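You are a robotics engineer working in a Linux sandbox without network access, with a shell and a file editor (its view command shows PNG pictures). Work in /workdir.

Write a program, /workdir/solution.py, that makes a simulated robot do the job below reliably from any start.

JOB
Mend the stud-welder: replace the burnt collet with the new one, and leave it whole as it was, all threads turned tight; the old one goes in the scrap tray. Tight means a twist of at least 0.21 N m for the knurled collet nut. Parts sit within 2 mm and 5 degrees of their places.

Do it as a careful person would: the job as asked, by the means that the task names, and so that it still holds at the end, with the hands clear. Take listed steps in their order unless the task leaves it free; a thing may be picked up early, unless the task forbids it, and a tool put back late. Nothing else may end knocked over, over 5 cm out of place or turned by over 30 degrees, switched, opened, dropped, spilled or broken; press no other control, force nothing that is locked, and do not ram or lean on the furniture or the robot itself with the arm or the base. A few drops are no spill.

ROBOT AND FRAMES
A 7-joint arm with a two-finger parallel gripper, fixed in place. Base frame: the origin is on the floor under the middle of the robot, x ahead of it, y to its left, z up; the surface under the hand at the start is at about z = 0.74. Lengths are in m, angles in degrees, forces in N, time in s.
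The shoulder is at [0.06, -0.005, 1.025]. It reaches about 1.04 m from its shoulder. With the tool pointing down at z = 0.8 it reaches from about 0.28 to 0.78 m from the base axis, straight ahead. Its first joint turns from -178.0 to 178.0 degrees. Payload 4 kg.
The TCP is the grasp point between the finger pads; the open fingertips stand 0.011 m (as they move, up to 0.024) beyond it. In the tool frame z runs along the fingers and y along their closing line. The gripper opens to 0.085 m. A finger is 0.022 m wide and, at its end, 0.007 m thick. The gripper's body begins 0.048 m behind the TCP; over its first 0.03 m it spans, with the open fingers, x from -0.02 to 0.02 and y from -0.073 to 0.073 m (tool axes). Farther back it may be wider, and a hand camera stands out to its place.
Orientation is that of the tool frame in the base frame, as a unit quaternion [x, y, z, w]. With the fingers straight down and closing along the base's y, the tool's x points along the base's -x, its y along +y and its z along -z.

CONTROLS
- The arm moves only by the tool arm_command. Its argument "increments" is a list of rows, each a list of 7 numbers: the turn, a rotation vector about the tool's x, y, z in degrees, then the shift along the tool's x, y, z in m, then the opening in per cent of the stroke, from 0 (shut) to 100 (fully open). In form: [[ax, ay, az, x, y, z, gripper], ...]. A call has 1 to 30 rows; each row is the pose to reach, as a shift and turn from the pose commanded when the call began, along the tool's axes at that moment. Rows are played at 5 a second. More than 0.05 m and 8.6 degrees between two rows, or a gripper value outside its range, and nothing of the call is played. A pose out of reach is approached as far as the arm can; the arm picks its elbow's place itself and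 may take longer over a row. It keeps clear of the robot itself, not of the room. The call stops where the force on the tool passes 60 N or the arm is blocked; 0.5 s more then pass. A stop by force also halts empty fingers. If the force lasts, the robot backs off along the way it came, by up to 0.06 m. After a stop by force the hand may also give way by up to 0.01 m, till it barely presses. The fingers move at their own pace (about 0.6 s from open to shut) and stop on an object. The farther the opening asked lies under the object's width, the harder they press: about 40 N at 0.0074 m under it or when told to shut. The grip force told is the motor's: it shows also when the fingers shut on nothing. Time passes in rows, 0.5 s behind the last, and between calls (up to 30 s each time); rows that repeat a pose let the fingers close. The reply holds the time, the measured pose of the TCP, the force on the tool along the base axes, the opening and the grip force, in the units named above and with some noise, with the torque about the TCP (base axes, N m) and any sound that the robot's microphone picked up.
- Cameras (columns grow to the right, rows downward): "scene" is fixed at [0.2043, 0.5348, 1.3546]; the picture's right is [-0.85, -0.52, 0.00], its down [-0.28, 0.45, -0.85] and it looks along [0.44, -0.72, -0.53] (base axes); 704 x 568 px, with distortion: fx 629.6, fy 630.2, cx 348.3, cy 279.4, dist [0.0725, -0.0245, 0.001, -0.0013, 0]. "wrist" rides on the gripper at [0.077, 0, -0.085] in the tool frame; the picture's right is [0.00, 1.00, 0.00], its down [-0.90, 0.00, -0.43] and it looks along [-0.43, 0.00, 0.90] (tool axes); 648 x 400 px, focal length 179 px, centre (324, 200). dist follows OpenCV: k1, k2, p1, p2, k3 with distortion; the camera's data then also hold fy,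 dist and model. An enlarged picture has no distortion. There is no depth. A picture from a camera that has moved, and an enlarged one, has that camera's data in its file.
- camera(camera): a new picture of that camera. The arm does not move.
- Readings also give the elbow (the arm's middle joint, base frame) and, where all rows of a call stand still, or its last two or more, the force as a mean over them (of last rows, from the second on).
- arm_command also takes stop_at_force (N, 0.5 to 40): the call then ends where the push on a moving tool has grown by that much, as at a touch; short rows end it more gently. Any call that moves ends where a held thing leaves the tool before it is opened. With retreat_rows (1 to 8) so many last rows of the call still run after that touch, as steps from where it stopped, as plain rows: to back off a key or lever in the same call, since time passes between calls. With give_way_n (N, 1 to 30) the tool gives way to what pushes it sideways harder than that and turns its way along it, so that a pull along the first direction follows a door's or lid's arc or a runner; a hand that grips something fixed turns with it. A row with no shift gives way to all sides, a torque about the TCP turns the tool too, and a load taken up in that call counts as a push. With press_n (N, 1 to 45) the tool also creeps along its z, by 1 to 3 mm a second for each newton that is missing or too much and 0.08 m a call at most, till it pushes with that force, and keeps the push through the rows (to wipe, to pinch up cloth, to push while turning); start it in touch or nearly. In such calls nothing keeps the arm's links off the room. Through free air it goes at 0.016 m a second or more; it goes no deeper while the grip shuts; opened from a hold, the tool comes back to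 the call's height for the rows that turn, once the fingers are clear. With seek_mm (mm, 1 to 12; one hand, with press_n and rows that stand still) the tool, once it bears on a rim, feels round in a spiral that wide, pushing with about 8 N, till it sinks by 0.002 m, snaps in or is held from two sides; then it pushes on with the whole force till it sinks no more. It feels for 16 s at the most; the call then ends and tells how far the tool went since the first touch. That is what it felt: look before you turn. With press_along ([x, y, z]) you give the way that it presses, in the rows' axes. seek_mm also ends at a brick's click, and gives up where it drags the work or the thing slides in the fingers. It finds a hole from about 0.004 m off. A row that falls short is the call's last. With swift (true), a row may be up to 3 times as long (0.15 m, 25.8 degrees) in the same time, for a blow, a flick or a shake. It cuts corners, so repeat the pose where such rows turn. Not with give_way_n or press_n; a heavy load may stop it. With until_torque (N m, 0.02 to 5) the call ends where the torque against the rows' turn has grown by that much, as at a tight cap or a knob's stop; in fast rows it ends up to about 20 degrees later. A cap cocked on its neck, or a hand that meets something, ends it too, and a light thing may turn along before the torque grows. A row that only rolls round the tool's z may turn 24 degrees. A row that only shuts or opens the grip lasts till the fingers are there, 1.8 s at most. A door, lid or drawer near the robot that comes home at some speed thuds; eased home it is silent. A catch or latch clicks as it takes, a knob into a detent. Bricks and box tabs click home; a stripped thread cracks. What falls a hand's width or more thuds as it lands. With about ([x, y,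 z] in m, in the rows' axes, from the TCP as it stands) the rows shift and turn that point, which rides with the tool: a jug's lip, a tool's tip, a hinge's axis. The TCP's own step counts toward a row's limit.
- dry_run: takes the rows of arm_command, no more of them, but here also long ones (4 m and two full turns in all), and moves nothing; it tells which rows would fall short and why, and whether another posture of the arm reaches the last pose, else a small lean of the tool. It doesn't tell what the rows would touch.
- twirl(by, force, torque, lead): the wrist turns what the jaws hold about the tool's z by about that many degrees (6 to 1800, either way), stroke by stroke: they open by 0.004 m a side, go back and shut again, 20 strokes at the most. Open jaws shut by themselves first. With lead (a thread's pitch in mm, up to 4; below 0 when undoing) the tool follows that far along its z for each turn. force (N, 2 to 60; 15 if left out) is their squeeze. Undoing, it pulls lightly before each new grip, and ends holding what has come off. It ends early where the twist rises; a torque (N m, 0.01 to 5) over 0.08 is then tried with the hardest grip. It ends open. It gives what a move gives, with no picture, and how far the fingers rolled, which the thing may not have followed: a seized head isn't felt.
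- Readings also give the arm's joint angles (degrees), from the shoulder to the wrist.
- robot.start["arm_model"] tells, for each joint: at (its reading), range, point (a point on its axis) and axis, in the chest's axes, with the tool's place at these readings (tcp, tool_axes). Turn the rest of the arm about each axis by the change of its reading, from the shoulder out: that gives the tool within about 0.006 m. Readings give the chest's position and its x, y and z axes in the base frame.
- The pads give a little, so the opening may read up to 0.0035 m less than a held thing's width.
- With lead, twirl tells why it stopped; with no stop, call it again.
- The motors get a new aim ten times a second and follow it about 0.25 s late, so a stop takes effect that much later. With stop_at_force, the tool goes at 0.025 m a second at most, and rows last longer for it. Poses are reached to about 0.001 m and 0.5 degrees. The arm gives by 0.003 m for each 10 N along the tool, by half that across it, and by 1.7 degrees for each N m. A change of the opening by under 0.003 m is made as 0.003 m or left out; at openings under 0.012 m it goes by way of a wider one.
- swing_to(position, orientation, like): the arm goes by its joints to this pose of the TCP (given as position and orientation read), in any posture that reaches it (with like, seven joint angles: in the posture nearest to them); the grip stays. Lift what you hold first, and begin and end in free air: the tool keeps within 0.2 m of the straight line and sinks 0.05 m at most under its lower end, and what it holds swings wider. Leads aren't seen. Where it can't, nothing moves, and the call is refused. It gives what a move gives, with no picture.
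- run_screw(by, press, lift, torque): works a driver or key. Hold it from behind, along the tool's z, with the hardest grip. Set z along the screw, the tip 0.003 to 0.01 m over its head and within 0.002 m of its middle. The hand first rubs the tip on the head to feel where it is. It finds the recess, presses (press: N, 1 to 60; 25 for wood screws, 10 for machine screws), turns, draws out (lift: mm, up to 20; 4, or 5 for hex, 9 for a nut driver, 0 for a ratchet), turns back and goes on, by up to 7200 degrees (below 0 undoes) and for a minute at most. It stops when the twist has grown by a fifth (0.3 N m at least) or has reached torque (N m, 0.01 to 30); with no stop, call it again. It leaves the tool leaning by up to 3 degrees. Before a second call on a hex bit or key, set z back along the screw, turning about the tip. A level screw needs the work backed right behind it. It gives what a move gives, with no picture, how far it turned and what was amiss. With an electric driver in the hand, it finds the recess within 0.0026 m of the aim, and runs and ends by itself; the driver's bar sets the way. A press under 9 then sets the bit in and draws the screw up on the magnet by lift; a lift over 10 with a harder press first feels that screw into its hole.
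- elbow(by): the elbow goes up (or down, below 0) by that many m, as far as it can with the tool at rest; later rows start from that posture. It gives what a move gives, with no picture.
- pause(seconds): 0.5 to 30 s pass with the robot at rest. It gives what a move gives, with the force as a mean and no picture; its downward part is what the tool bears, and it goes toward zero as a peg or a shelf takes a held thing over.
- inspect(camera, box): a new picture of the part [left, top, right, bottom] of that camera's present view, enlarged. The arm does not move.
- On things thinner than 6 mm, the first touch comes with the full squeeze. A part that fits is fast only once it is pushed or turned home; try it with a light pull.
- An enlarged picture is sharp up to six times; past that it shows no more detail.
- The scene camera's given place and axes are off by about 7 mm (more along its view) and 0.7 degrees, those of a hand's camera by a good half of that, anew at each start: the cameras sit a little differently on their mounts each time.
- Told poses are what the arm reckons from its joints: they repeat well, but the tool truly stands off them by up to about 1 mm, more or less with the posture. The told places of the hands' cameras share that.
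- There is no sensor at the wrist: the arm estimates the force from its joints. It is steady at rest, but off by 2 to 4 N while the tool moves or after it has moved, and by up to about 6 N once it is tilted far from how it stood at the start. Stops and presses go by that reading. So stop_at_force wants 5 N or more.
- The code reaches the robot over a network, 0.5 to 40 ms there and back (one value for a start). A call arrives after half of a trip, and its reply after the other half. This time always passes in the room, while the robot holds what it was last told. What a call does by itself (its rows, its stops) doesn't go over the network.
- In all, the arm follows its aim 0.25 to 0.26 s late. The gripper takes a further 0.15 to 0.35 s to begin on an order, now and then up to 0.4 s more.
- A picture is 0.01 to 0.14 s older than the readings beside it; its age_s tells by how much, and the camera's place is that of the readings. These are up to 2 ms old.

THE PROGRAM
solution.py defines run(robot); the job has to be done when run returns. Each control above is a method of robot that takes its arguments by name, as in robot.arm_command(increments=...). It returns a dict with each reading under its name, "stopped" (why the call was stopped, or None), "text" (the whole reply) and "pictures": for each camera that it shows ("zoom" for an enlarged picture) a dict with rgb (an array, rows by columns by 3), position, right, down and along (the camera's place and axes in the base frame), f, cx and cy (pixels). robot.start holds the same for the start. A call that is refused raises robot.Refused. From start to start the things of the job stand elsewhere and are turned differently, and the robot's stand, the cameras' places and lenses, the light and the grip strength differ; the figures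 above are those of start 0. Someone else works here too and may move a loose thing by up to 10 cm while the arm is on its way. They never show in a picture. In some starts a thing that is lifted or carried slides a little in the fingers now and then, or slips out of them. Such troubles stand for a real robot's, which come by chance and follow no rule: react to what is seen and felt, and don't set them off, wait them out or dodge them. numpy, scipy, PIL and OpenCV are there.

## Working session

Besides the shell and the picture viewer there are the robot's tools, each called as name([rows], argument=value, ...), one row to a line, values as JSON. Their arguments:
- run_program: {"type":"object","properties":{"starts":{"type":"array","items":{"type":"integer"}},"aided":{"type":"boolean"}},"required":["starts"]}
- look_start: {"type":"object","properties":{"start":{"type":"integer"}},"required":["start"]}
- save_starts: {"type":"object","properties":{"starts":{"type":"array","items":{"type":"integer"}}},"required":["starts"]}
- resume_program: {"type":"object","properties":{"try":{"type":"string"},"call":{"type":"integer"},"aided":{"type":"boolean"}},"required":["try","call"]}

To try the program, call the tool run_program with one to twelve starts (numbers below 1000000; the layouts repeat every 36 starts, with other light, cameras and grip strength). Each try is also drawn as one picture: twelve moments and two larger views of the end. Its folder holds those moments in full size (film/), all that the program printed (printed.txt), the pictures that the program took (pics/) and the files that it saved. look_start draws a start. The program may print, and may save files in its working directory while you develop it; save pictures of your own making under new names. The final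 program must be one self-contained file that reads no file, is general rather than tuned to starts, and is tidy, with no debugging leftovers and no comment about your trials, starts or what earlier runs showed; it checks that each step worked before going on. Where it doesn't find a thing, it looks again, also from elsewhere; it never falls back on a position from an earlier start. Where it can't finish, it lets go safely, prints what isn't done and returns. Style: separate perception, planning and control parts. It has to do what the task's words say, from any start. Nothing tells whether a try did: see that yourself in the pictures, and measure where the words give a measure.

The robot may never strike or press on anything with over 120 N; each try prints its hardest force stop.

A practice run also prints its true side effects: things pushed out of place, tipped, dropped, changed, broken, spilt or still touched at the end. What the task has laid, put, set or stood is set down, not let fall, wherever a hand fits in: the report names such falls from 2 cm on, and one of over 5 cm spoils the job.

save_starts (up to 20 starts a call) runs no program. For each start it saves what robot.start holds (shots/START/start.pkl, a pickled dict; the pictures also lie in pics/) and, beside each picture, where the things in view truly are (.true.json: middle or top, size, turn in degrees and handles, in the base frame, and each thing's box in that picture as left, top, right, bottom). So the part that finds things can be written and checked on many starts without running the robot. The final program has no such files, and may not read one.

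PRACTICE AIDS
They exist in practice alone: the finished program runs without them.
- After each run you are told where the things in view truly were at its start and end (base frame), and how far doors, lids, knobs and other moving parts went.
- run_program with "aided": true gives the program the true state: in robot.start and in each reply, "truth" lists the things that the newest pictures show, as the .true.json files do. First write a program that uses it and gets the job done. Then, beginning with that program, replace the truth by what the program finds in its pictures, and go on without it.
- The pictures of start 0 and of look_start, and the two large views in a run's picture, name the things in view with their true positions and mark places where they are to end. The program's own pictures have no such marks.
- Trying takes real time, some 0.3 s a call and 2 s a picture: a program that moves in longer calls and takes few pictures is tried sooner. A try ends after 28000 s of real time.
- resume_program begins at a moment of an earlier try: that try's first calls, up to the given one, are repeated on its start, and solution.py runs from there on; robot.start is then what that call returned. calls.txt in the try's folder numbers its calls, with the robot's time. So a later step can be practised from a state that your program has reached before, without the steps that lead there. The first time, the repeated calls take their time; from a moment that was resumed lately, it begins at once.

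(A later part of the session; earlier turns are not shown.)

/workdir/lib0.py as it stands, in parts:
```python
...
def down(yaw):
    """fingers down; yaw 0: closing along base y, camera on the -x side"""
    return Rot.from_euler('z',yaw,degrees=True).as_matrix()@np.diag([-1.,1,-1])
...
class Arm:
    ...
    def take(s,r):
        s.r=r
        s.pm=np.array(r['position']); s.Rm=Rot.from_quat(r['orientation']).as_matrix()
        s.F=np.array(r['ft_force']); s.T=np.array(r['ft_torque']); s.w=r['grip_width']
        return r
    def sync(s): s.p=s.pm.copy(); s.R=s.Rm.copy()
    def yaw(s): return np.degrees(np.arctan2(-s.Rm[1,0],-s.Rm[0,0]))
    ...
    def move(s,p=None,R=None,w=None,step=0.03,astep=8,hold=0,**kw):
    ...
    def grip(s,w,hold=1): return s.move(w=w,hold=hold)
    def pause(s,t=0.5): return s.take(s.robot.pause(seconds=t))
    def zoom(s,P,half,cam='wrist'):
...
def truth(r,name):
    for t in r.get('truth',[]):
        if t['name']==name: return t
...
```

resume_program(try="runs/010_start0", call=226, aided=true)

```text
start 0: the program ran to its end; ended at 391 s after 23 calls; force stops 0; side effects: none; picture: runs/012_start0/film.png
truly, at the start (base frame, m): new collet middle [0.56, -0.008, 0.771], turned 169.0 degrees; white spatter guard middle [0.59, -0.23, 0.841], turned -90.0 degrees; knurled collet nut middle [0.59, -0.23, 0.835], turned -90.0 degrees; gun foot middle [0.59, -0.23, 0.876], turned -90.0 degrees; scrap top [0.59, 0.16, 0.744], turned -90.0 degrees
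truly, at the end (base frame, m): new collet middle [0.59, -0.23, 0.845], turned 168.0 degrees; white spatter guard middle [0.449, -0.22, 0.748], turned -90.0 degrees; knurled collet nut middle [0.59, -0.23, 0.835], turned -97.0 degrees; gun foot middle [0.45, -0.36, 0.754], turned -90.0 degrees; burnt collet middle [0.59, 0.159, 0.771], turned -79.0 degrees; scrap top [0.59, 0.16, 0.744], turned -90.0 degrees; scrap tray middle [0.59, 0.16, 0.752], turned -90.0 degrees; leaflet middle [0.92, 0.029, 0.873], turned -75.0 degrees
twirl 0.1      t=323.0 p=[ 0.5901 -0.2304  0.8524] d=[0. 0. 0.] yaw=103.6 tilt=[-0.5  0.1] F=[ 1.   1.8 -1.5] T=[-0.06  0.33 -0.14] w=47.6 gf=0.1 st=the twist at the wrist rose to the torque asked for
['fingers rolled: 22.0', 'strokes: 2', 'stopped: the twist at the wrist rose to the torque asked for'] ([0.59, -0.23, 0.835], -87.0, 0)
twirl 0.21     t=336.3 p=[ 0.5898 -0.2296  0.8528] d=[0. 0. 0.] yaw=126.8 tilt=[-0.2  0.2] F=[ 0.2 -0.4 -1. ] T=[ 0.11  0.06 -0.12] w=47.6 gf=0.1 st=the twist at the wrist rose to the torque asked for
['fingers rolled: 1.0', 'strokes: 2', 'stopped: the twist at the wrist rose to the torque asked for'] ([0.59, -0.23, 0.835], -93.0, 0)
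twirl 0.3      t=349.2 p=[ 0.59   -0.2297  0.8523] d=[0. 0. 0.] yaw=128.2 tilt=[ 0.  -0.3] F=[-0.1  0.  -0.6] T=[ 0.06 -0.17 -0.21] w=47.3 gf=0.2 st=the twist at the wrist rose to the torque asked for
['fingers rolled: 1.0', 'strokes: 2', 'stopped: the twist at the wrist rose to the torque asked for'] ([0.59, -0.23, 0.835], -95.0, 0)
twirl 0.4      t=362.5 p=[ 0.5898 -0.2295  0.8521] d=[0. 0. 0.] yaw=127.7 tilt=[ 0.  -0.3] F=[ 0.4  0.7 -0.6] T=[ 0.18  0.26 -0.03] w=47.3 gf=0.0 st=the twist at the wrist rose to the torque asked for
['fingers rolled: 1.0', 'strokes: 2', 'stopped: the twist at the wrist rose to the torque asked for'] ([0.59, -0.23, 0.835], -96.0, 0)
twirl 0.6      t=371.2 p=[ 0.5904 -0.2294  0.8524] d=[0. 0. 0.] yaw=69.9 tilt=[0.3 0. ] F=[-0.6  0.  -1. ] T=[ 0.2  -0.01 -0.22] w=47.3 gf=0.1 st=None
['fingers rolled: 60.0', 'strokes: 1'] ([0.59, -0.23, 0.835], -96.0, 0)
twirl 1        t=379.7 p=[ 0.5895 -0.2302  0.852 ] d=[0. 0. 0.] yaw=70.3 tilt=[0.3 0. ] F=[-0.5  1.1 -1.2] T=[ 0.08  0.09 -0.2 ] w=47.3 gf=0.1 st=None
['fingers rolled: 60.0', 'strokes: 1'] ([0.59, -0.23, 0.835], -97.0, 0)
twirl 2        t=389.1 p=[ 0.59   -0.2303  0.8521] d=[0. 0. 0.] yaw=69.9 tilt=[0.  0.2] F=[-0.2  0.9 -1.5] T=[ 0.12 -0.03 -0.08] w=47.3 gf=0.1 st=None
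['fingers rolled: 60.0', 'strokes: 1'] ([0.59, -0.23, 0.835], -97.0, 0)
```

```bash
cd /workdir; python3 - <<'E'
import pickle, numpy as np
from scipy.spatial.transform import Rotation as Rot
np.set_printoptions(precision=3, suppress=True, linewidth=200)
for s in range(20):
    d=pickle.load(open(f'shots/{s}/start.pkl','rb'))
    w=d['pictures']['wrist']; c=d['pictures']['scene']
    R=Rot.from_quat(d['orientation']).as_matrix()
    sh=np.array(d['chest position'])+np.array(d['chest axes']).T@np.array(d['arm_model']['point'][1])
    print(s,'sh',sh,'tcp',np.array(d['position']),'yaw %.0f'%np.degrees(np.arctan2(-R[1,0],-R[0,0])),'j',np.round(d['joint angles']).astype(int),'| w',w['rgb'].shape[:2],w['f'],'dist' in w,R.T@(w['position']-d['position']),(R.T@w['along'])[0].round(3),'| s',c['rgb'].shape[:2],c['f'],c.get('model'))
E
```

```text
0 sh [ 0.059 -0.006  1.025] tcp [ 0.433 -0.159  1.097] yaw -0 j [  -5   13   24   83   -5   85 -151] | w (400, 648) 179.1 False [ 0.077 -0.    -0.084] -0.429 | s (568, 704) 629.6 radial
1 sh [ 0.061 -0.005  1.025] tcp [ 0.451 -0.088  1.107] yaw 0 j [  13   13   33   82   -7   87 -159] | w (400, 648) 179.1 False [ 0.077 -0.    -0.084] -0.43 | s (568, 704) 600.4 radial
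2 sh [ 0.057 -0.005  1.025] tcp [0.488 0.053 1.089] yaw -0 j [-34  31 -71  78  29  91 146] | w (400, 648) 179.1 False [ 0.076 -0.    -0.084] -0.429 | s (568, 704) 761.1 radial
3 sh [ 0.061 -0.005  1.025] tcp [ 0.439 -0.136  1.102] yaw -0 j [   7   13   35   83   -8   86 -152] | w (400, 648) 179.1 False [ 0.077  0.    -0.084] -0.43 | s (568, 704) 655.5 radial
4 sh [ 0.063 -0.005  1.025] tcp [0.339 0.248 1.1  ] yaw -0 j [ 34   9 -10  87   2  84 137] | w (400, 648) 179.1 False [ 0.077  0.    -0.084] -0.43 | s (568, 704) 761.1 radial
5 sh [ 0.059 -0.005  1.025] tcp [ 0.413 -0.203  1.123] yaw -0 j [  -9   13   28   79   -6   90 -144] | w (400, 648) 179.1 False [ 0.077  0.    -0.084] -0.431 | s (568, 704) 761.1 radial
6 sh [ 0.059 -0.005  1.025] tcp [ 0.421 -0.186  1.136] yaw -0 j [  -6   13   29   76   -6   92 -146] | w (400, 648) 179.1 False [ 0.077 -0.    -0.084] -0.43 | s (568, 704) 761.1 radial
7 sh [ 0.061 -0.005  1.025] tcp [0.344 0.155 1.145] yaw -0 j [ 17   2 -12  87   0  92 151] | w (400, 648) 179.1 False [ 0.077 -0.    -0.084] -0.429 | s (568, 704) 704.4 radial
8 sh [ 0.056 -0.003  1.025] tcp [ 0.266 -0.266  1.142] yaw -0 j [ -51    3    2   86    0   91 -127] | w (400, 648) 179.1 False [ 0.077  0.    -0.084] -0.43 | s (568, 704) 761.1 radial
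9 sh [0.065 0.003 1.025] tcp [ 0.444 -0.03   1.097] yaw -0 j [119 -37  82  88  37  97 145] | w (400, 648) 179.1 False [ 0.077 -0.    -0.084] -0.428 | s (568, 704) 699.6 radial
10 sh [ 0.056 -0.004  1.025] tcp [0.459 0.026 1.103] yaw -0 j [-40  23 -66  81  21  89 156] | w (400, 648) 179.1 False [ 0.076  0.    -0.085] -0.43 | s (568, 704) 708.2 radial
11 sh [ 0.06  -0.006  1.025] tcp [0.402 0.192 1.106] yaw 0 j [  5  13 -31  82   7  86 144] | w (400, 648) 179.1 False [ 0.077  0.    -0.084] -0.43 | s (568, 704) 739.6 radial
12 sh [ 0.061 -0.005  1.025] tcp [ 0.456 -0.154  1.063] yaw -0 j [  11   19   45   86  -13   81 -145] | w (400, 648) 179.1 False [ 0.077 -0.    -0.084] -0.431 | s (568, 704) 609.3 radial
13 sh [ 0.061 -0.005  1.025] tcp [ 0.453 -0.077  1.12 ] yaw -0 j [  14   12   34   80   -7   89 -161] | w (400, 648) 179.1 False [ 0.077 -0.    -0.084] -0.429 | s (568, 704) 578.9 radial
14 sh [ 0.059 -0.005  1.025] tcp [ 0.434 -0.202  1.11 ] yaw -0 j [  -7   16   30   78   -8   88 -144] | w (400, 648) 179.1 False [ 0.077 -0.    -0.084] -0.432 | s (568, 704) 761.1 radial
15 sh [ 0.061 -0.005  1.025] tcp [0.49  0.236 1.089] yaw -0 j [ 13  27 -28  66  12  89 142] | w (400, 648) 179.1 False [ 0.077 -0.    -0.084] -0.43 | s (568, 704) 627.3 radial
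16 sh [ 0.056 -0.004  1.025] tcp [ 0.353 -0.295  1.054] yaw -0 j [ -44   15    2   88   -1   77 -134] | w (400, 648) 179.1 False [ 0.077  0.    -0.084] -0.429 | s (568, 704) 662.1 radial
17 sh [ 0.056 -0.004  1.025] tcp [0.476 0.022 1.102] yaw -0 j [-41  30 -76  78  30  93 149] | w (400, 648) 179.1 False [ 0.077 -0.    -0.084] -0.43 | s (568, 704) 667.1 radial
18 sh [ 0.06  -0.006  1.025] tcp [0.424 0.178 1.049] yaw -0 j [ -3  18 -40  89  12  77 142] | w (400, 648) 179.1 False [ 0.077 -0.    -0.084] -0.431 | s (568, 704) 761.1 radial
19 sh [ 0.058 -0.005  1.025] tcp [0.448 0.104 1.057] yaw -0 j [-24  21 -54  88  17  80 148] | w (400, 648) 179.1 False [ 0.077 -0.    -0.084] -0.429 | s (568, 704) 573.0 radial
```

```bash
cd /workdir; cat > e7.py <<'E'
def run(robot):
    a=Arm(robot); Z=lambda z:np.array([0,0,z])
    t=truth(robot.start,'gun foot'); W=np.array([*t['centre'][:2],0])
    r=a.take(robot.elbow(by=0.3)); print(r['time'],r['joint angles'],r['elbow'],r['stopped'])
    a.move(W+Z(1.0),down(-90)); print(a.r['joint angles'],a.r['elbow'])
    r=a.take(robot.elbow(by=0.3)); print(r['time'],r['joint angles'],r['elbow'],r['stopped'])
    for k in range(3):
        goal=W+[0.02*k,0,0.96-0.01*k]; a.move(goal); e=[]
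        for i in range(4):
            e.append(np.round((a.pm-goal)*1000,1)); a.move(a.p-(a.pm-goal))
        print(*e)
    e=[]
    for i in range(8):
        a.move(a.p-Z(0.002)); e.append(np.round((a.pm-a.p)*1000,1))
    print(*e)
    e=[]
    for i in range(4):
        a.move(hold=2); e.append(np.round((a.pm-a.p)*1000,1))
    print(*e)
    print(robot.dry_run(increments=[[0,0,0,0.0,0.4,0,100]]))
    print(robot.dry_run(increments=[[0,0,0,0.0,-0.4,0,100],[0,0,0,0,0,0,100],[0,0,-170,0,0,0,100]])['text'])
    r=a.take(robot.swing_to(position=list(W+Z(1.0)),orientation=list(Rot.from_matrix(down(90)).as_quat()),like=[-10,40,0,60,0,80,-80])); print(r['time'],r['joint angles'],r['elbow'],r['stopped'],r['position'])
E
cat lib0.py e7.py > solution.py
```

```text
(no output)
```

run_program(starts=[9], aided=true)

```text
start 9: the program ran to its end; ended at 39 s after 33 calls; force stops 0; side effects: none; picture: runs/013_start9/film.png
truly, at the start (base frame, m): new collet middle [0.47, -0.12, 0.767], turned 175.0 degrees; white spatter guard middle [0.64, -0.13, 0.841], turned -90.0 degrees; knurled collet nut middle [0.64, -0.13, 0.835], turned -90.0 degrees; gun foot middle [0.64, -0.13, 0.876], turned -90.0 degrees; scrap top [0.64, 0.26, 0.744], turned -90.0 degrees
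truly, at the end (base frame, m): new collet middle [0.47, -0.12, 0.767], turned 175.0 degrees; white spatter guard middle [0.64, -0.13, 0.841], turned -90.0 degrees; knurled collet nut middle [0.64, -0.13, 0.835], turned -90.0 degrees; gun foot middle [0.64, -0.13, 0.876], turned -90.0 degrees; burnt collet middle [0.64, -0.13, 0.845], turned -90.0 degrees; scrap top [0.64, 0.26, 0.744], turned -90.0 degrees; leaflet middle [1.035, -0.02, 0.873], turned -82.0 degrees
2.0 [124.4, -16.0, 116.2, 87.7, 14.3, 85.2, 171.4] [0.134, -0.083, 1.431] None
[151.0, -45.5, 144.7, 53.5, 24.2, 87.5, 91.1] [0.328, -0.13, 1.322]
6.0 [153.0, -44.2, 150.7, 53.9, 20.0, 86.3, 93.5] [0.3268, -0.117, 1.329] None
[0.  0.7 0.2] [ 0.5 -0.5 -0.9] [-0.1  0.3  0.3] [-0.1  0.2  0.2]
[ 0.  -0.2  0.9] [ 0.2 -0.2 -0.3] [ 0.2 -0.1 -0.1] [-0.5  0.7 -0.1]
[-0.3 -0.1  0. ] [-0.3 -0.1  0. ] [0.3 0.8 0.1] [ 0.4 -1.2  0.1]
[0.6 0.1 0. ] [0.2 0.1 0.2] [0.3 0.3 0.6] [0.2 0.1 0.1] [0.3 0.  0.7] [0.5 0.3 0.6] [0.6 0.2 0.6] [0.3 0.3 0.6]
[0.3 0.3 0.6] [0.3 0.4 0.6] [0.3 0.3 0.6] [0.3 0.4 0.6]
{'stopped': None, 'text': 'would fall short: row 1 (row 1: joint 4 at its end (1 is at the shoulder); short by 0.325 m and 0.0 degrees; no clear posture reaches the last pose from here)', 'would fall short': 'row 1 (row 1: joint 4 at its end (1 is at the shoulder); short by 0.325 m and 0.0 degrees; no clear posture reaches the last pose from here)', 'truth': [{'name': 'new collet', 'centre': [0.47, -0.12, 0.767], 'size': [0.018, 0.018, 0.054], 'yaw': 175.0, 'tilt': 0, 'foot_top_z': [0.74, 0.794]}, {'name': 'white spatter guard', 'centre': [0.64, -0.13, 0.841], 'size': [0.04, 0.04, 0.016], 'yaw': -90.0, 'tilt': 0, 'foot_top_z': [0.833, 0.849]}, {'name': 'knurled collet nut', 'centre': [0.64, -0.13, 0.835], 'size': [0.032, 0.032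, 0.02], 'yaw': -90.0, 'tilt': 0, 'foot_top_z': [0.825, 0.845]}, {'name': 'gun foot', 'centre': [0.64, -0.13, 0.876], 'size': [0.128, 0.038, 0.027], 'yaw': -90.0, 'tilt': 0, 'foot_top_z': [0.862, 0.889]}, {'name': 'scrap', 'top': [0.64, 0.26, 0.744], 'size': [0.144, 0.104], 'yaw': -90.0}, {'name': 'leaflet', 'centre': [1.035, -0.02, 0.873], 'size': [0.42, 0.193, 0.265], 'yaw': -82.0, 'tilt': 0, 'foot_top_z': [0.74, 1.005]}, {'name': 'scrap tray', 'centre': [0.64, 0.26, 0.752], 'size': [0.15, 0.11, 0.025], 'yaw': -90.0, 'tilt': 0, 'foot_top_z': [0.74, 0.765]}], 'pictures': {}}
would fall short: row 3 (row 3: joint 7 at its end (1 is at the shoulder); short by 0.0 m and 66.0 degrees; another posture of the arm reaches the last pose)
39.2 [-9.9, 41.7, 6.8, 53.6, -4.5, 84.7, -74.6] [0.335, -0.0542, 1.3389] None [0.6397, -0.1305, 1.0007]
```

```bash
cd /workdir; d=$(ls -d runs/*|tail -1); head -c 1200 $d/printed.txt
```

```text
2.0 [124.4, -16.0, 116.2, 87.7, 14.3, 85.2, 171.4] [0.134, -0.083, 1.431] None
[151.0, -45.5, 144.7, 53.5, 24.2, 87.5, 91.1] [0.328, -0.13, 1.322]
6.0 [153.0, -44.2, 150.7, 53.9, 20.0, 86.3, 93.5] [0.3268, -0.117, 1.329] None
[0.  0.7 0.2] [ 0.5 -0.5 -0.9] [-0.1  0.3  0.3] [-0.1  0.2  0.2]
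[ 0.  -0.2  0.9] [ 0.2 -0.2 -0.3] [ 0.2 -0.1 -0.1] [-0.5  0.7 -0.1]
[-0.3 -0.1  0. ] [-0.3 -0.1  0. ] [0.3 0.8 0.1] [ 0.4 -1.2  0.1]
[0.6 0.1 0. ] [0.2 0.1 0.2] [0.3 0.3 0.6] [0.2 0.1 0.1] [0.3 0.  0.7] [0.5 0.3 0.6] [0.6 0.2 0.6] [0.3 0.3 0.6]
[0.3 0.3 0.6] [0.3 0.4 0.6] [0.3 0.3 0.6] [0.3 0.4 0.6]
{'stopped': None, 'text': 'would fall short: row 1 (row 1: joint 4 at its end (1 is at the shoulder); short by 0.325 m and 0.0 degrees; no clear posture reaches the last pose from here)', 'would fall short': 'row 1 (row 1: joint 4 at its end (1 is at the shoulder); short by 0.325 m and 0.0 degrees; no clear posture reaches the last pose from here)', 'truth': [{'name': 'new collet', 'centre': [0.47, -0.12, 0.767], 'size': [0.018, 0.018, 0.054], 'yaw': 175.0, 'tilt': 0, 'foot_top_z': [0.74, 0.794]}, {'name': 'white spatter guard', 'centre': [0.64, -0.13, 0.841], 'size': [0.04, 0.04, 0.016], 'yaw': -90.0
```

```bash
cd /workdir; cat > e8.py <<'E'
Z=lambda z:np.array([0,0,z])
def run(robot):
    a=Arm(robot)
    t=truth(robot.start,'gun foot'); W=np.array([*t['centre'][:2],0]); psi=t['yaw']+90
    def loc(x,y): return W+Rot.from_euler('z',psi,degrees=True).apply([x,y,0])
    az=np.degrees(np.arctan2(W[1],W[0]-0.06)); Y=psi+90
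    a.take(robot.swing_to(position=list(W+Z(1.05)),orientation=list(Rot.from_matrix(down(Y)).as_quat()),like=[az,40,0,60,0,80,-90])); a.p=W+Z(1.05); a.R=down(Y)
    ref={}
    def see(name):
        r=robot.camera(camera='wrist'); t=truth(r,name)
        if t is None: r=robot.camera(camera='scene'); t=truth(r,name)
        return t
    def inhand(name,tag):
        t=see(name)
        if t is None: print('  !',name,tag,'unseen'); return None
        d=a.Rm.T@(np.array(t['centre'])-a.pm)
        if tag=='grasp': ref[name]=d
        elif np.linalg.norm(d-ref[name])>0.0016 or t['tilt']>1: print('  !',name,tag,'t=%.0f'%a.r['time'],'shift',np.round((d-ref[name])*1000,1),'tilt',t['tilt'],t['centre'],'w',a.w,a.r['stopped'],[l for l in a.r['text'].split('\n') if 'sound' in l or 'heard' in l])
        return d
    def mv(*ar,**kw):
        r=a.move(*ar,**kw)
        if r['stopped'] and 'stop_at_force' not in kw: print('  ! stop',r['stopped'],r['time'],r['grip_width'],[l for l in r['text'].split('\n') if 'sound' in l or 'heard' in l])
    def pick(name,dz,wo,wg,last=None):
        for k in range(3):
            t=see(name); c=np.array(t['centre'])
            if last is not None and np.linalg.norm(c[:2]-last[:2])>0.003: print('  ! moved',name,last,c,t['tilt'],'t=%.0f'%a.r['time'])
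            if t['tilt']>10: raise StopIteration
            if np.linalg.norm(c[:2]-a.p[:2])<0.003: break
            last=c; mv([*c[:2],0.93],w=wo)
        mv([*c[:2],c[2]+dz+0.03],w=wo); mv([*c[:2],c[2]+dz],step=0.01,stop_at_force=8); a.grip(wg,1); inhand(name,'grasp')
        mv(a.p+Z(0.03),step=0.004); mv([*a.p[:2],0.945]); inhand(name,'lifted')
    def place(name,P,z):
        mv([*P[:2],0.945]); d=inhand(name,'carried')
        if a.w<0.005 or abs(np.linalg.norm(d-ref[name]))>0.02: raise StopIteration
        off=a.Rm@d if np.linalg.norm(d-ref[name])>0.0016 else np.zeros(3)
        mv([P[0]-off[0],P[1]-off[1],z+0.02]); inhand(name,'lowered')
        mv(a.p-Z(0.03),step=0.002,stop_at_force=7)
        if abs(a.pm[2]-z)>0.002: print('  ! height',name,round((a.pm[2]-z)*1000,1))
    def free(wo): a.grip(wo,0); mv([*a.p[:2],0.93])
    try:
        C=np.array(truth(robot.start,'new collet')['centre'])
        spots=[loc(-0.13,-0.2),loc(-0.02,-0.17),loc(-0.02,-0.25)]
        pick('gun foot',0.010,0.06,0.03); place('gun foot',spots[0],0.764); free(0.06)
        mv(W+Z(0.93)); pick('white spatter guard',0.0165,0.06,0.03); place('white spatter guard',spots[1],0.7645); free(0.06)
        mv(W+Z(0.93),w=0.042); mv(W+Z(0.852),down(Y),step=0.02); z=0.852
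        for i in range(11):
            mv(R=down(Y-50),astep=20); a.grip(0.02,0); z+=0.0015*100/360; mv(W+Z(z),down(Y+50),astep=8)
            if i<10: a.grip(0.04,0)
        n='knurled collet nut'; inhand(n,'grasp'); mv(a.p+Z(0.05),step=0.004); mv(W+Z(0.945),down(Y)); inhand(n,'lifted'); place(n,spots[2],0.7675); free(0.05)
        mv(W+Z(0.93)); pick('burnt collet',0.027,0.04,0); place('burnt collet',loc(0,0.39),0.798); free(0.04)
        if np.hypot(C[0]-0.06,C[1])>0.72: print('far'); return
        mv([*C[:2],0.93]); pick('new collet',0.027,0.04,0,C); place('new collet',W,0.872); free(0.04)
        mv(spots[2]+Z(0.93)); pick(n,0.0175,0.05,0.02,spots[2]); place(n,W,0.857); z=a.p[2]
        for i in range(13):
            a.grip(0.04,0); mv(R=down(Y+50),astep=20); a.grip(0.02,0); z-=0.0015*100/360; a.move(W+Z(z),down(Y-50),astep=8,until_torque=0.2)
            if a.r['stopped']: print('  seat',i,round(a.yaw()-Y),see(n)['yaw']-psi+90,a.r['grasp_force']); break
        a.grip(0.04,0); mv(W+Z(0.852),down(Y+30)); r=a.take(robot.twirl(by=50,force=20,torque=0.35,lead=1.5)); a.sync(); print('  ',r['stopped'],r['fingers rolled'],see(n)['yaw']-psi+90)
        mv(W+Z(0.93),down(Y)); mv(spots[1]+Z(0.93)); n='white spatter guard'; pick(n,0.0165,0.06,0.03,spots[1]); place(n,W,0.8575); free(0.06)
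        mv(spots[0]+Z(0.93)); n='gun foot'; pick(n,0.010,0.06,0.03,spots[0]); place(n,W,0.886); free(0.06)
        mv(W+Z(1.0))
    except StopIteration:
        a.pause(2); robot.camera(camera='scene'); print('gave up')
E
cat lib0.py e8.py > solution.py
```

```text
(no output)
```

run_program(starts=[1,2,3,4,5,6], aided=true)

```text
start 1: the program ran to its end; ended at 156 s after 101 calls; force stops 0; side effects: none; picture: runs/014_start1/film.png
truly, at the start (base frame, m): new collet middle [0.543, -0.02, 0.767], turned 128.0 degrees; white spatter guard middle [0.64, -0.28, 0.841], turned -90.0 degrees; gun foot middle [0.64, -0.28, 0.876], turned -90.0 degrees; scrap top [0.64, 0.11, 0.744], turned -90.0 degrees
truly, at the end (base frame, m): new collet middle [0.543, -0.02, 0.767], turned 128.0 degrees; white spatter guard middle [0.623, -0.415, 0.748], turned -90.0 degrees; knurled collet nut middle [0.628, -0.409, 0.766], turned -127.0 degrees; gun foot middle [0.509, -0.48, 0.754], turned -90.0 degrees; burnt collet middle [0.679, -0.117, 0.748], turned -84.0 degrees; scrap top [0.64, 0.11, 0.744], turned -90.0 degrees; scrap tray middle [0.64, 0.11, 0.752], turned -90.0 degrees; leaflet middle [1.043, -0.184, 0.873], turned -79.0 degrees
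  ! height knurled collet nut 15.8
  ! stop stopped in row 8: the held thing left the tool; the commanded pose is now the measured one 153.1 0.0 ['heard: thud']
  ! burnt collet carried t=153 shift [ 45.1 -34.7 160.6] tilt 91 [0.676, -0.116, 0.758] w 0.0 stopped in row 8: the held thing left the tool; the commanded pose is now the measured one ['heard: thud']
gave up

start 2: the program crashed; ended at 0 s after 1 calls; force stops 0; side effects: none; picture: runs/014_start2/film.png
truly, at the start (base frame, m): new collet middle [0.59, -0.224, 0.767], turned 152.0 degrees; white spatter guard middle [0.69, -0.23, 0.841], turned -90.0 degrees; gun foot middle [0.69, -0.23, 0.876], turned -90.0 degrees; scrap top [0.69, 0.16, 0.744], turned -90.0 degrees; scrap tray middle [0.69, 0.16, 0.752], turned -90.0 degrees
truly, at the end (base frame, m): new collet middle [0.59, -0.224, 0.767], turned 152.0 degrees; white spatter guard middle [0.69, -0.23, 0.841], turned -90.0 degrees; gun foot middle [0.69, -0.23, 0.876], turned -90.0 degrees; scrap top [0.69, 0.16, 0.744], turned -90.0 degrees; scrap tray middle [0.69, 0.16, 0.752], turned -90.0 degrees
Traceback (most recent call last):
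  File "solution.py", line 62, in run
    a.take(robot.swing_to(position=list(W+Z(1.05)),orientation=list(Rot.from_matrix(down(Y)).as_quat()),like=[az,40,0,60,0,80,-90])); a.p=W+Z(1.05); a.R=down(Y)
           ~~~~~~~~~~~~~~^^^^^^^^^^^^^^^^^^^^^^^^^^^^^^^^^^^^^^^^^^^^^^^^^^^^^^^^^^^^^^^^^^^^^^^^^^^^^^^^^^^^^^^^^^^^^^^^^^^^^^^^^^
Refused: it found no way there; nothing moved

start 3: the program ran to its end; ended at 204 s after 135 calls; force stops 0; side effects: none; picture: runs/014_start3/film.png
truly, at the start (base frame, m): new collet middle [0.761, 0.061, 0.767], turned 76.0 degrees; white spatter guard middle [0.69, -0.13, 0.841], turned -90.0 degrees; knurled collet nut middle [0.69, -0.13, 0.835], turned -90.0 degrees; gun foot middle [0.69, -0.13, 0.876], turned -90.0 degrees; scrap top [0.69, 0.26, 0.744], turned -90.0 degrees
truly, at the end (base frame, m): new collet middle [0.69, -0.13, 0.845], turned 76.0 degrees; white spatter guard middle [0.673, -0.293, 0.748], turned -88.0 degrees; knurled collet nut middle [0.673, -0.346, 0.75], turned -124.0 degrees; gun foot middle [0.56, -0.33, 0.754], turned -90.0 degrees; burnt collet middle [0.691, 0.26, 0.771], turned -90.0 degrees; scrap top [0.69, 0.26, 0.744], turned -90.0 degrees; leaflet middle [1.052, -0.076, 0.873], turned -92.0 degrees; scrap tray middle [0.69, 0.26, 0.752], turned -90.0 degrees
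  ! moved knurled collet nut [ 0.67 -0.38  0.  ] [ 0.672 -0.342  0.75 ] 0 t=190
  ! knurled collet nut lifted t=200 shift [  0.1   0.6 178. ] tilt 0 [0.673, -0.346, 0.75] w 0.0196 None []
  ! knurled collet nut carried t=202 shift [211.3  17.5 177.9] tilt 0 [0.673, -0.346, 0.75] w 0.0196 None []
gave up

start 4: the program ran to its end; ended at 317 s after 205 calls; force stops 0; side effects: none; picture: runs/014_start4/film.png
truly, at the start (base frame, m): new collet middle [0.572, 0.003, 0.767], turned -33.0 degrees; white spatter guard middle [0.64, -0.08, 0.841], turned -90.0 degrees; gun foot middle [0.64, -0.08, 0.876], turned -90.0 degrees; scrap top [0.64, 0.31, 0.744], turned -90.0 degrees
truly, at the end (base frame, m): new collet middle [0.64, -0.08, 0.845], turned -33.0 degrees; white spatter guard middle [0.641, -0.08, 0.842], turned -90.0 degrees; knurled collet nut middle [0.64, -0.08, 0.836], turned 148.0 degrees; gun foot middle [0.64, -0.08, 0.877], turned -90.0 degrees; burnt collet middle [0.641, 0.311, 0.771], turned -90.0 degrees; scrap top [0.64, 0.31, 0.744], turned -90.0 degrees; leaflet middle [0.963, -0.005, 0.873], turned -93.0 degrees
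  ! white spatter guard lifted t=38 shift [ 0.7 -0.   0.4] tilt 2 [0.639, -0.081, 0.93] w 0.04 None []
  ! white spatter guard carried t=40 shift [ 0.1 -0.3  0.1] tilt 2 [0.62, -0.25, 0.929] w 0.04 None []
  ! white spatter guard lowered t=42 shift [ 0.4 -0.2  0.3] tilt 2 [0.62, -0.251, 0.769] w 0.04 None []
  ! new collet lifted t=181 shift [ 0.7 -0.6 12.4] tilt 1 [0.572, 0.002, 0.906] w 0.0115 None []
  ! new collet carried t=183 shift [ 0.1 -0.3 14.6] tilt 0 [0.64, -0.08, 0.904] w 0.0115 None []
  ! new collet lowered t=184 shift [ 0.7 -0.5 14. ] tilt 1 [0.64, -0.08, 0.851] w 0.0115 None []
  ! height new collet 13.5
  seat 7 -6 -70.0 44.2
   None 50.0 238.0

start 5: the program ran to its end; ended at 252 s after 177 calls; force stops 0; side effects: none; picture: runs/014_start5/film.png
truly, at the start (base frame, m): new collet middle [0.618, 0.054, 0.767], turned -129.0 degrees; white spatter guard middle [0.59, -0.08, 0.841], turned -90.0 degrees; knurled collet nut middle [0.59, -0.08, 0.835], turned -90.0 degrees; gun foot middle [0.59, -0.08, 0.876], turned -90.0 degrees; scrap top [0.59, 0.31, 0.744], turned -90.0 degrees
truly, at the end (base frame, m): new collet middle [0.59, -0.08, 0.845], turned -129.0 degrees; white spatter guard middle [0.589, -0.08, 0.845], turned -90.0 degrees; knurled collet nut middle [0.59, -0.08, 0.839], turned 139.0 degrees; gun foot middle [0.59, -0.08, 0.877], turned -90.0 degrees; burnt collet middle [0.591, 0.309, 0.771], turned -90.0 degrees; scrap top [0.59, 0.31, 0.744], turned -90.0 degrees
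  seat 0 2 -82.0 31.2
   None 50.0 229.0
  ! height white spatter guard 3.9
  ! gun foot carried t=245 shift [ 0.3 -0.2  2. ] tilt 0 [0.59, -0.079, 0.933] w 0.0381 None []
  ! gun foot lowered t=246 shift [ 0.8 -0.1  2.2] tilt 0 [0.59, -0.08, 0.894] w 0.0381 None []
  ! height gun foot 2.5

start 6: the program ran to its end; ended at 133 s after 85 calls; force stops 0; side effects: none; picture: runs/014_start6/film.png
truly, at the start (base frame, m): new collet middle [0.47, -0.014, 0.767], turned -144.0 degrees; white spatter guard middle [0.59, -0.13, 0.841], turned -90.0 degrees; gun foot middle [0.59, -0.13, 0.876], turned -90.0 degrees; scrap top [0.59, 0.26, 0.744], turned -90.0 degrees
truly, at the end (base frame, m): new collet middle [0.47, -0.014, 0.767], turned -144.0 degrees; white spatter guard middle [0.57, -0.301, 0.748], turned -90.0 degrees; knurled collet nut middle [0.59, -0.13, 0.839], turned -75.0 degrees; gun foot middle [0.46, -0.33, 0.754], turned -90.0 degrees; burnt collet middle [0.59, -0.13, 0.845], turned -93.0 degrees; scrap top [0.59, 0.26, 0.744], turned -90.0 degrees
  ! stop stopped in row 7: the held thing left the tool; the commanded pose is now the measured one 126.2 0.0203 []
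  ! knurled collet nut lifted t=128 shift [-0.  -0.1 89.1] tilt 0 [0.59, -0.13, 0.839] w 0.0203 None []
  ! knurled collet nut carried t=130 shift [-248.8  -21.    90.3] tilt 0 [0.59, -0.13, 0.839] w 0.0203 None []
gave up
```

```bash
cd /workdir; python3 - <<'E'
s=open('e8.py').read()
s=s.replace("position=list(W+Z(1.05))","position=[0.45,-0.15,1.05]").replace("like=[az,40,0,60,0,80,-90])); a.p=W+Z(1.05); a.R=down(Y)","like=[-20,20,0,80,0,80,-90])); a.p=np.array([0.45,-0.15,1.05]); a.R=down(Y); a.move(W+Z(0.945))")
s=s.replace("spots=[loc(-0.13,-0.2),loc(-0.02,-0.17),loc(-0.02,-0.25)]","""spots=[]
        for c in [(-0.19,-0.17),(-0.16,0.0),(-0.26,0.0),(-0.26,0.12),(-0.16,0.12),(-0.3,-0.17)]:
            if np.linalg.norm(loc(*c)[:2]-C[:2])>0.1: spots.append(loc(*c))""")
# retry wrappers
s=s.replace("    def free(wo)","""    def transfer(name,dz,wo,wg,P,z,last=None,held=False):
        for k in range(3):
            try:
                if not held: pick(name,dz,wo,wg,last)
                held=False; place(name,P,z); return
            except Lost:
                a.pause(2); t=see(name); print('  ! landed',t and (t['centre'],t['tilt'],t['yaw'])); last=None
                if t is None or t['tilt']>10: raise StopIteration
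        raise StopIteration
    def free(wo)""")
s=s.replace("if a.w<0.005 or abs(np.linalg.norm(d-ref[name]))>0.02: raise StopIteration","if d is None or abs(np.linalg.norm(d-ref[name]))>0.025: raise Lost")
s="class Lost(Exception): pass\n"+s
i=s.index("        pick('gun foot',0.010,0.06,0.03); place('gun foot',spots[0]")
s=s[:i]+'''        transfer('gun foot',0.010,0.06,0,spots[0],0.764); free(0.06)
        mv(W+Z(0.93)); transfer('white spatter guard',0.0165,0.06,0,spots[1],0.7645); free(0.06)
        mv(W+Z(0.93),w=0.042); mv(W+Z(0.852),down(Y),step=0.02); z=0.852
        for i in range(12):
            mv(R=down(Y-50),astep=20); a.grip(0.02,0); z+=0.0015*100/360; mv(W+Z(z),down(Y+50),astep=8)
            if i<11: a.grip(0.04,0)
        n='knurled collet nut'; inhand(n,'grasp'); mv(a.p+Z(0.05),step=0.004); mv(W+Z(0.945),down(Y)); inhand(n,'lifted'); transfer(n,0.0175,0.05,0,spots[2],0.7675,held=True); free(0.05)
        mv(W+Z(0.93))
        try: transfer('burnt collet',0.027,0.04,0,loc(0,0.39),0.798); free(0.04)
        except StopIteration: pass
        if np.hypot(C[0]-0.06,C[1])>0.70: print('far')
        else: mv([*C[:2],0.93]); transfer('new collet',0.027,0.04,0,W,0.872,C); free(0.04)
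        mv(spots[2]+Z(0.93)); transfer(n,0.0175,0.05,0,W,0.857,spots[2]); z=0.855
        for i in range(16):
            a.grip(0.04,0); mv(W+Z(z),down(Y+50)); z-=0.0004; r=a.take(robot.twirl(by=100,force=20,torque=0.35,lead=1.5)); a.sync()
            if r['stopped']: print('  seat',i,r['stopped'][-20:],r['fingers rolled'],round(a.yaw()-Y),see(n)['yaw']-psi+90,see(n)['centre'][2]); break
        mv(W+Z(0.86),down(Y)); mv(W+Z(0.93)); mv(spots[1]+Z(0.93)); n='white spatter guard'; transfer(n,0.0165,0.06,0,W,0.8575,spots[1]); free(0.06)
        mv(spots[0]+Z(0.93)); n='gun foot'; transfer(n,0.010,0.06,0,W,0.886,spots[0]); free(0.06)
        mv(W+Z(0.95))
    except StopIteration:
        a.pause(2); robot.camera(camera='scene'); print('gave up')
'''
s=s.replace("a.r['stopped'],[l for l in a.r['text'].split('\\n') if 'sound' in l or 'heard' in l])",")").replace("print('  ! stop',r['stopped']","print('  ! stop',r['stopped'][:45],a.pm")
s=s.replace("if tag=='grasp': ref[name]=d","if tag=='grasp': ref[name]=d; ref['l']=d").replace("elif np.linalg.norm(d-ref[name])>0.0016 or t['tilt']>1: print(","elif np.linalg.norm(d-ref['l'])>0.0016: ref['l']=d; print(")
open('e8.py','w').write(s)
E
cat lib0.py e8.py > solution.py
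```

```text
(no output)
```

run_program(starts=[2,6,8,9,10,11,13,14], aided=true)

```text
start 2: the program ran to its end; ended at 415 s after 212 calls; force stops 0; side effects: none; picture: runs/015_start2/film.png
truly, at the start (base frame, m): new collet middle [0.59, -0.224, 0.767], turned 152.0 degrees; white spatter guard middle [0.69, -0.23, 0.841], turned -90.0 degrees; gun foot middle [0.69, -0.23, 0.876], turned -90.0 degrees; scrap top [0.69, 0.16, 0.744], turned -90.0 degrees; scrap tray middle [0.69, 0.16, 0.752], turned -90.0 degrees
truly, at the end (base frame, m): new collet middle [0.69, -0.23, 0.845], turned 152.0 degrees; white spatter guard middle [0.69, -0.23, 0.841], turned -90.0 degrees; gun foot middle [0.69, -0.231, 0.877], turned -90.0 degrees; burnt collet middle [0.69, 0.161, 0.771], turned -90.0 degrees; scrap top [0.69, 0.16, 0.744], turned -90.0 degrees; leaflet middle [1.068, -0.133, 0.873], turned -77.0 degrees; scrap tray middle [0.69, 0.16, 0.752], turned -90.0 degrees
  seat 11 the torque asked for 1.0 37 51.0 0.835

start 6: the program ran to its end; ended at 396 s after 212 calls; force stops 0; side effects: none; picture: runs/015_start6/film.png
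truly, at the start (base frame, m): new collet middle [0.47, -0.014, 0.767], turned -144.0 degrees; white spatter guard middle [0.59, -0.13, 0.841], turned -90.0 degrees; gun foot middle [0.59, -0.13, 0.876], turned -90.0 degrees; scrap top [0.59, 0.26, 0.744], turned -90.0 degrees
truly, at the end (base frame, m): new collet middle [0.59, -0.13, 0.845], turned -144.0 degrees; white spatter guard middle [0.59, -0.131, 0.841], turned -90.0 degrees; gun foot middle [0.59, -0.13, 0.877], turned -90.0 degrees; burnt collet middle [0.59, 0.26, 0.771], turned -90.0 degrees; scrap top [0.59, 0.26, 0.744], turned -90.0 degrees; scrap tray middle [0.59, 0.26, 0.752], turned -90.0 degrees
  seat 11 the torque asked for 1.0 33 48.0 0.835
  ! gun foot lifted t=387 shift [-0.4 -0.1  2.2] tilt 0 [0.401, -0.301, 0.934] w 0.038
  ! height gun foot 3.2

start 8: the program ran to its end; ended at 384 s after 209 calls; force stops 0; side effects: none; picture: runs/015_start8/film.png
truly, at the start (base frame, m): new collet middle [0.648, 0.055, 0.767], turned 69.0 degrees; white spatter guard middle [0.59, -0.13, 0.841], turned -90.0 degrees; knurled collet nut middle [0.59, -0.13, 0.835], turned -90.0 degrees; gun foot middle [0.59, -0.13, 0.876], turned -90.0 degrees; scrap top [0.59, 0.26, 0.744], turned -90.0 degrees
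truly, at the end (base frame, m): new collet middle [0.59, -0.13, 0.845], turned 69.0 degrees; white spatter guard middle [0.59, -0.131, 0.841], turned -90.0 degrees; knurled collet nut middle [0.59, -0.13, 0.835], turned -34.0 degrees; gun foot middle [0.59, -0.13, 0.877], turned -90.0 degrees; burnt collet middle [0.589, 0.261, 0.771], turned -90.0 degrees; scrap top [0.59, 0.26, 0.744], turned -90.0 degrees; scrap tray middle [0.59, 0.26, 0.752], turned -90.0 degrees
  seat 10 the torque asked for 68.0 -48 56.0 0.835
  ! height gun foot 9.6

start 9: the program ran to its end; ended at 207 s after 124 calls; force stops 0; side effects: none; picture: runs/015_start9/film.png
truly, at the start (base frame, m): new collet middle [0.47, -0.12, 0.767], turned 175.0 degrees; white spatter guard middle [0.64, -0.13, 0.841], turned -90.0 degrees; knurled collet nut middle [0.64, -0.13, 0.835], turned -90.0 degrees; gun foot middle [0.64, -0.13, 0.876], turned -90.0 degrees; scrap top [0.64, 0.26, 0.744], turned -90.0 degrees
truly, at the end (base frame, m): new collet middle [0.442, -0.102, 0.748], turned -115.0 degrees; white spatter guard middle [0.38, -0.009, 0.748], turned -90.0 degrees; knurled collet nut middle [0.479, -0.009, 0.75], turned -21.0 degrees; gun foot middle [0.45, -0.3, 0.754], turned -90.0 degrees; burnt collet middle [0.642, 0.26, 0.771], turned -101.0 degrees; scrap top [0.64, 0.26, 0.744], turned -90.0 degrees; leaflet middle [1.035, -0.02, 0.873], turned -82.0 degrees; scrap tray middle [0.64, 0.26, 0.752], turned -90.0 degrees
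  ! stop stopped in row 5: the held thing left the too [ 0.4676 -0.1198  0.9205] 200.1 0.0 []
  ! new collet lifted t=200 shift [-17.2  23.4 143.3] tilt 100 [0.444, -0.103, 0.751] w 0.0
  ! new collet carried t=202 shift [-28.3 196.2 171.4] tilt 97 [0.442, -0.102, 0.748] w 0.0
  ! landed ([0.442, -0.102, 0.748], 97, -115.0)
gave up

start 10: the program ran to its end; ended at 401 s after 209 calls; force stops 0; side effects: none; picture: runs/015_start10/film.png
truly, at the start (base frame, m): new collet middle [0.605, -0.07, 0.767], turned 36.0 degrees; white spatter guard middle [0.69, -0.18, 0.841], turned -90.0 degrees; gun foot middle [0.69, -0.18, 0.876], turned -90.0 degrees; burnt collet middle [0.69, -0.18, 0.845], turned -90.0 degrees; scrap top [0.69, 0.21, 0.744], turned -90.0 degrees
truly, at the end (base frame, m): new collet middle [0.69, -0.18, 0.845], turned 35.0 degrees; white spatter guard middle [0.69, -0.18, 0.841], turned -90.0 degrees; gun foot middle [0.69, -0.18, 0.877], turned -90.0 degrees; burnt collet middle [0.692, 0.21, 0.771], turned -90.0 degrees; scrap top [0.69, 0.21, 0.744], turned -90.0 degrees; leaflet middle [1.012, 0.022, 0.873], turned -110.0 degrees; scrap tray middle [0.69, 0.21, 0.752], turned -90.0 degrees
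  seat 10 the torque asked for 67.0 -50 54.0 0.835

start 11: the program ran to its end; ended at 421 s after 226 calls; force stops 0; side effects: none; picture: runs/015_start11/film.png
truly, at the start (base frame, m): new collet middle [0.637, -0.059, 0.767], turned -152.0 degrees; white spatter guard middle [0.64, -0.28, 0.841], turned -90.0 degrees; knurled collet nut middle [0.64, -0.28, 0.835], turned -90.0 degrees; gun foot middle [0.64, -0.28, 0.876], turned -90.0 degrees; burnt collet middle [0.64, -0.28, 0.845], turned -90.0 degrees; scrap top [0.64, 0.11, 0.744], turned -90.0 degrees; scrap tray middle [0.64, 0.11, 0.752], turned -90.0 degrees
truly, at the end (base frame, m): new collet middle [0.64, -0.28, 0.845], turned -149.0 degrees; white spatter guard middle [0.64, -0.281, 0.841], turned -90.0 degrees; gun foot middle [0.64, -0.28, 0.877], turned -90.0 degrees; burnt collet middle [0.639, 0.11, 0.771], turned -90.0 degrees; scrap top [0.64, 0.11, 0.744], turned -90.0 degrees; leaflet middle [1.023, -0.112, 0.873], turned -102.0 degrees; scrap tray middle [0.64, 0.11, 0.752], turned -90.0 degrees
  ! stop stopped in row 9: the held thing left the too [ 0.4504 -0.4498  0.9452] 24.5 0.0 ['heard: thud']
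  ! gun foot carried t=24 shift [-19.1 -23.1 181.7] tilt 0 [0.474, -0.431, 0.754] w 0.0
  ! landed ([0.474, -0.431, 0.754], 0, -90.0)
  ! height knurled collet nut 5.5
  seat 11 the torque asked for 2.0 35 50.0 0.835

start 13: the program ran to its end; ended at 410 s after 223 calls; force stops 0; side effects: none; picture: runs/015_start13/film.png
truly, at the start (base frame, m): new collet middle [0.651, 0.035, 0.767], turned -92.0 degrees; white spatter guard middle [0.59, -0.18, 0.841], turned -90.0 degrees; gun foot middle [0.59, -0.18, 0.876], turned -90.0 degrees; scrap top [0.59, 0.21, 0.744], turned -90.0 degrees
truly, at the end (base frame, m): new collet middle [0.59, -0.18, 0.845], turned -91.0 degrees; white spatter guard middle [0.59, -0.18, 0.841], turned -90.0 degrees; gun foot middle [0.59, -0.18, 0.877], turned -90.0 degrees; burnt collet middle [0.592, 0.21, 0.771], turned -89.0 degrees; scrap top [0.59, 0.21, 0.744], turned -90.0 degrees; leaflet middle [1.011, -0.156, 0.873], turned -98.0 degrees; scrap tray middle [0.59, 0.21, 0.752], turned -90.0 degrees
  ! height new collet 17.3
  ! knurled collet nut lifted t=203 shift [  1.6   0.3 178.1] tilt 0 [0.305, -0.243, 0.75] w 0.0
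  ! knurled collet nut carried t=206 shift [ -0.  259.9 179.4] tilt 0 [0.305, -0.243, 0.75] w 0.0
  ! landed ([0.305, -0.243, 0.75], 0, -19.0)
  ! knurled collet nut lowered t=223 shift [ -0.3  -0.6 -14.8] tilt 2 [0.59, -0.18, 0.871] w 0.0308
  ! height knurled collet nut -9.9
  seat 10 the torque asked for 67.0 -48 56.0 0.835

start 14: the program ran to its end; ended at 397 s after 212 calls; force stops 0; side effects: none; picture: runs/015_start14/film.png
truly, at the start (base frame, m): new collet middle [0.55, 0.128, 0.771], turned 130.0 degrees; white spatter guard middle [0.59, -0.13, 0.841], turned -90.0 degrees; knurled collet nut middle [0.59, -0.13, 0.835], turned -90.0 degrees; gun foot middle [0.59, -0.13, 0.876], turned -90.0 degrees; scrap top [0.59, 0.26, 0.744], turned -90.0 degrees
truly, at the end (base frame, m): new collet middle [0.59, -0.13, 0.845], turned 129.0 degrees; white spatter guard middle [0.59, -0.13, 0.841], turned -90.0 degrees; knurled collet nut middle [0.59, -0.13, 0.835], turned -44.0 degrees; gun foot middle [0.59, -0.13, 0.877], turned -90.0 degrees; burnt collet middle [0.591, 0.26, 0.771], turned -90.0 degrees; scrap top [0.59, 0.26, 0.744], turned -90.0 degrees; leaflet middle [0.917, 0.033, 0.873], turned -94.0 degrees; scrap tray middle [0.59, 0.26, 0.752], turned -90.0 degrees
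  seat 11 the torque asked for 11.0 31 46.0 0.835
```

```bash
cd /workdir; cat > e9.py <<'E'
Z=lambda z:np.array([0,0,z])
def run(robot):
    a=Arm(robot)
    t=truth(robot.start,'gun foot'); W=np.array([*t['centre'][:2],0]); psi=t['yaw']+90
    def loc(x,y): return W+Rot.from_euler('z',psi,degrees=True).apply([x,y,0])
    Y=psi+90; az=np.degrees(np.arctan2(W[1],W[0]-0.06)); p=np.array([0.06+0.42*np.cos(np.radians(az)),0.42*np.sin(np.radians(az)),1.08])
    a.take(robot.swing_to(position=list(p),orientation=list(Rot.from_matrix(down(Y)).as_quat()),like=[az,20,0,80,0,80,-90])); a.p=p; a.R=down(Y)
    robot.camera(camera='wrist')
    for dy,z in ((0,0.95),(-50,0.95),(60,0.95),(120,0.95),(180,0.95)):
        a.move(W+Z(z),down(Y+dy),hold=1); a.zoom(W+Z(0.83),0.085)
    a.move(W+Z(0.95),down(Y+90),hold=1); a.zoom(W+Z(0.85),0.06)
    a.move(loc(0,0.2)+Z(0.9),down(Y),hold=1); a.zoom(loc(-0.03,0.2)+Z(0.75),0.08); robot.camera(camera='wrist')
E
cat lib0.py e9.py > solution.py
cat > rect.py <<'E'
import json, cv2, numpy as np, sys
def load(f):
    j=json.load(open(f.replace('.png','.json'))); j={k:(np.array(v) if isinstance(v,list) else v) for k,v in j.items()}
    j['rgb']=cv2.imread(f)[:,:,::-1].copy(); return j
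def rect(j,c,z,half,s=0.0003,grid=0.01):
    n=int(2*half/s); g=(np.arange(n)+.5)*s-half
    X,Y=np.meshgrid(c[0]-g,c[1]-g,indexing='ij'); P=np.stack([X,Y,np.full_like(X,z)],-1)-j['position']
    q=P@np.stack([j['right'],j['down'],j['along']],1)
    im=cv2.remap(j['rgb'][:,:,::-1].copy(),(j['cx']+j['f']*q[...,0]/q[...,2]).astype('f4'),(j['cy']+j['f']*q[...,1]/q[...,2]).astype('f4'),cv2.INTER_CUBIC)
    for k in np.arange(-int(half/grid),int(half/grid)+1):
        u=int((k*grid+half)/s)
        im[min(u,n-1),::4]=(255,0,255) if k else (0,0,255); im[::4,min(u,n-1)]=(255,0,255) if k else (0,0,255)
    return im
E
```

```text
(no output)
```

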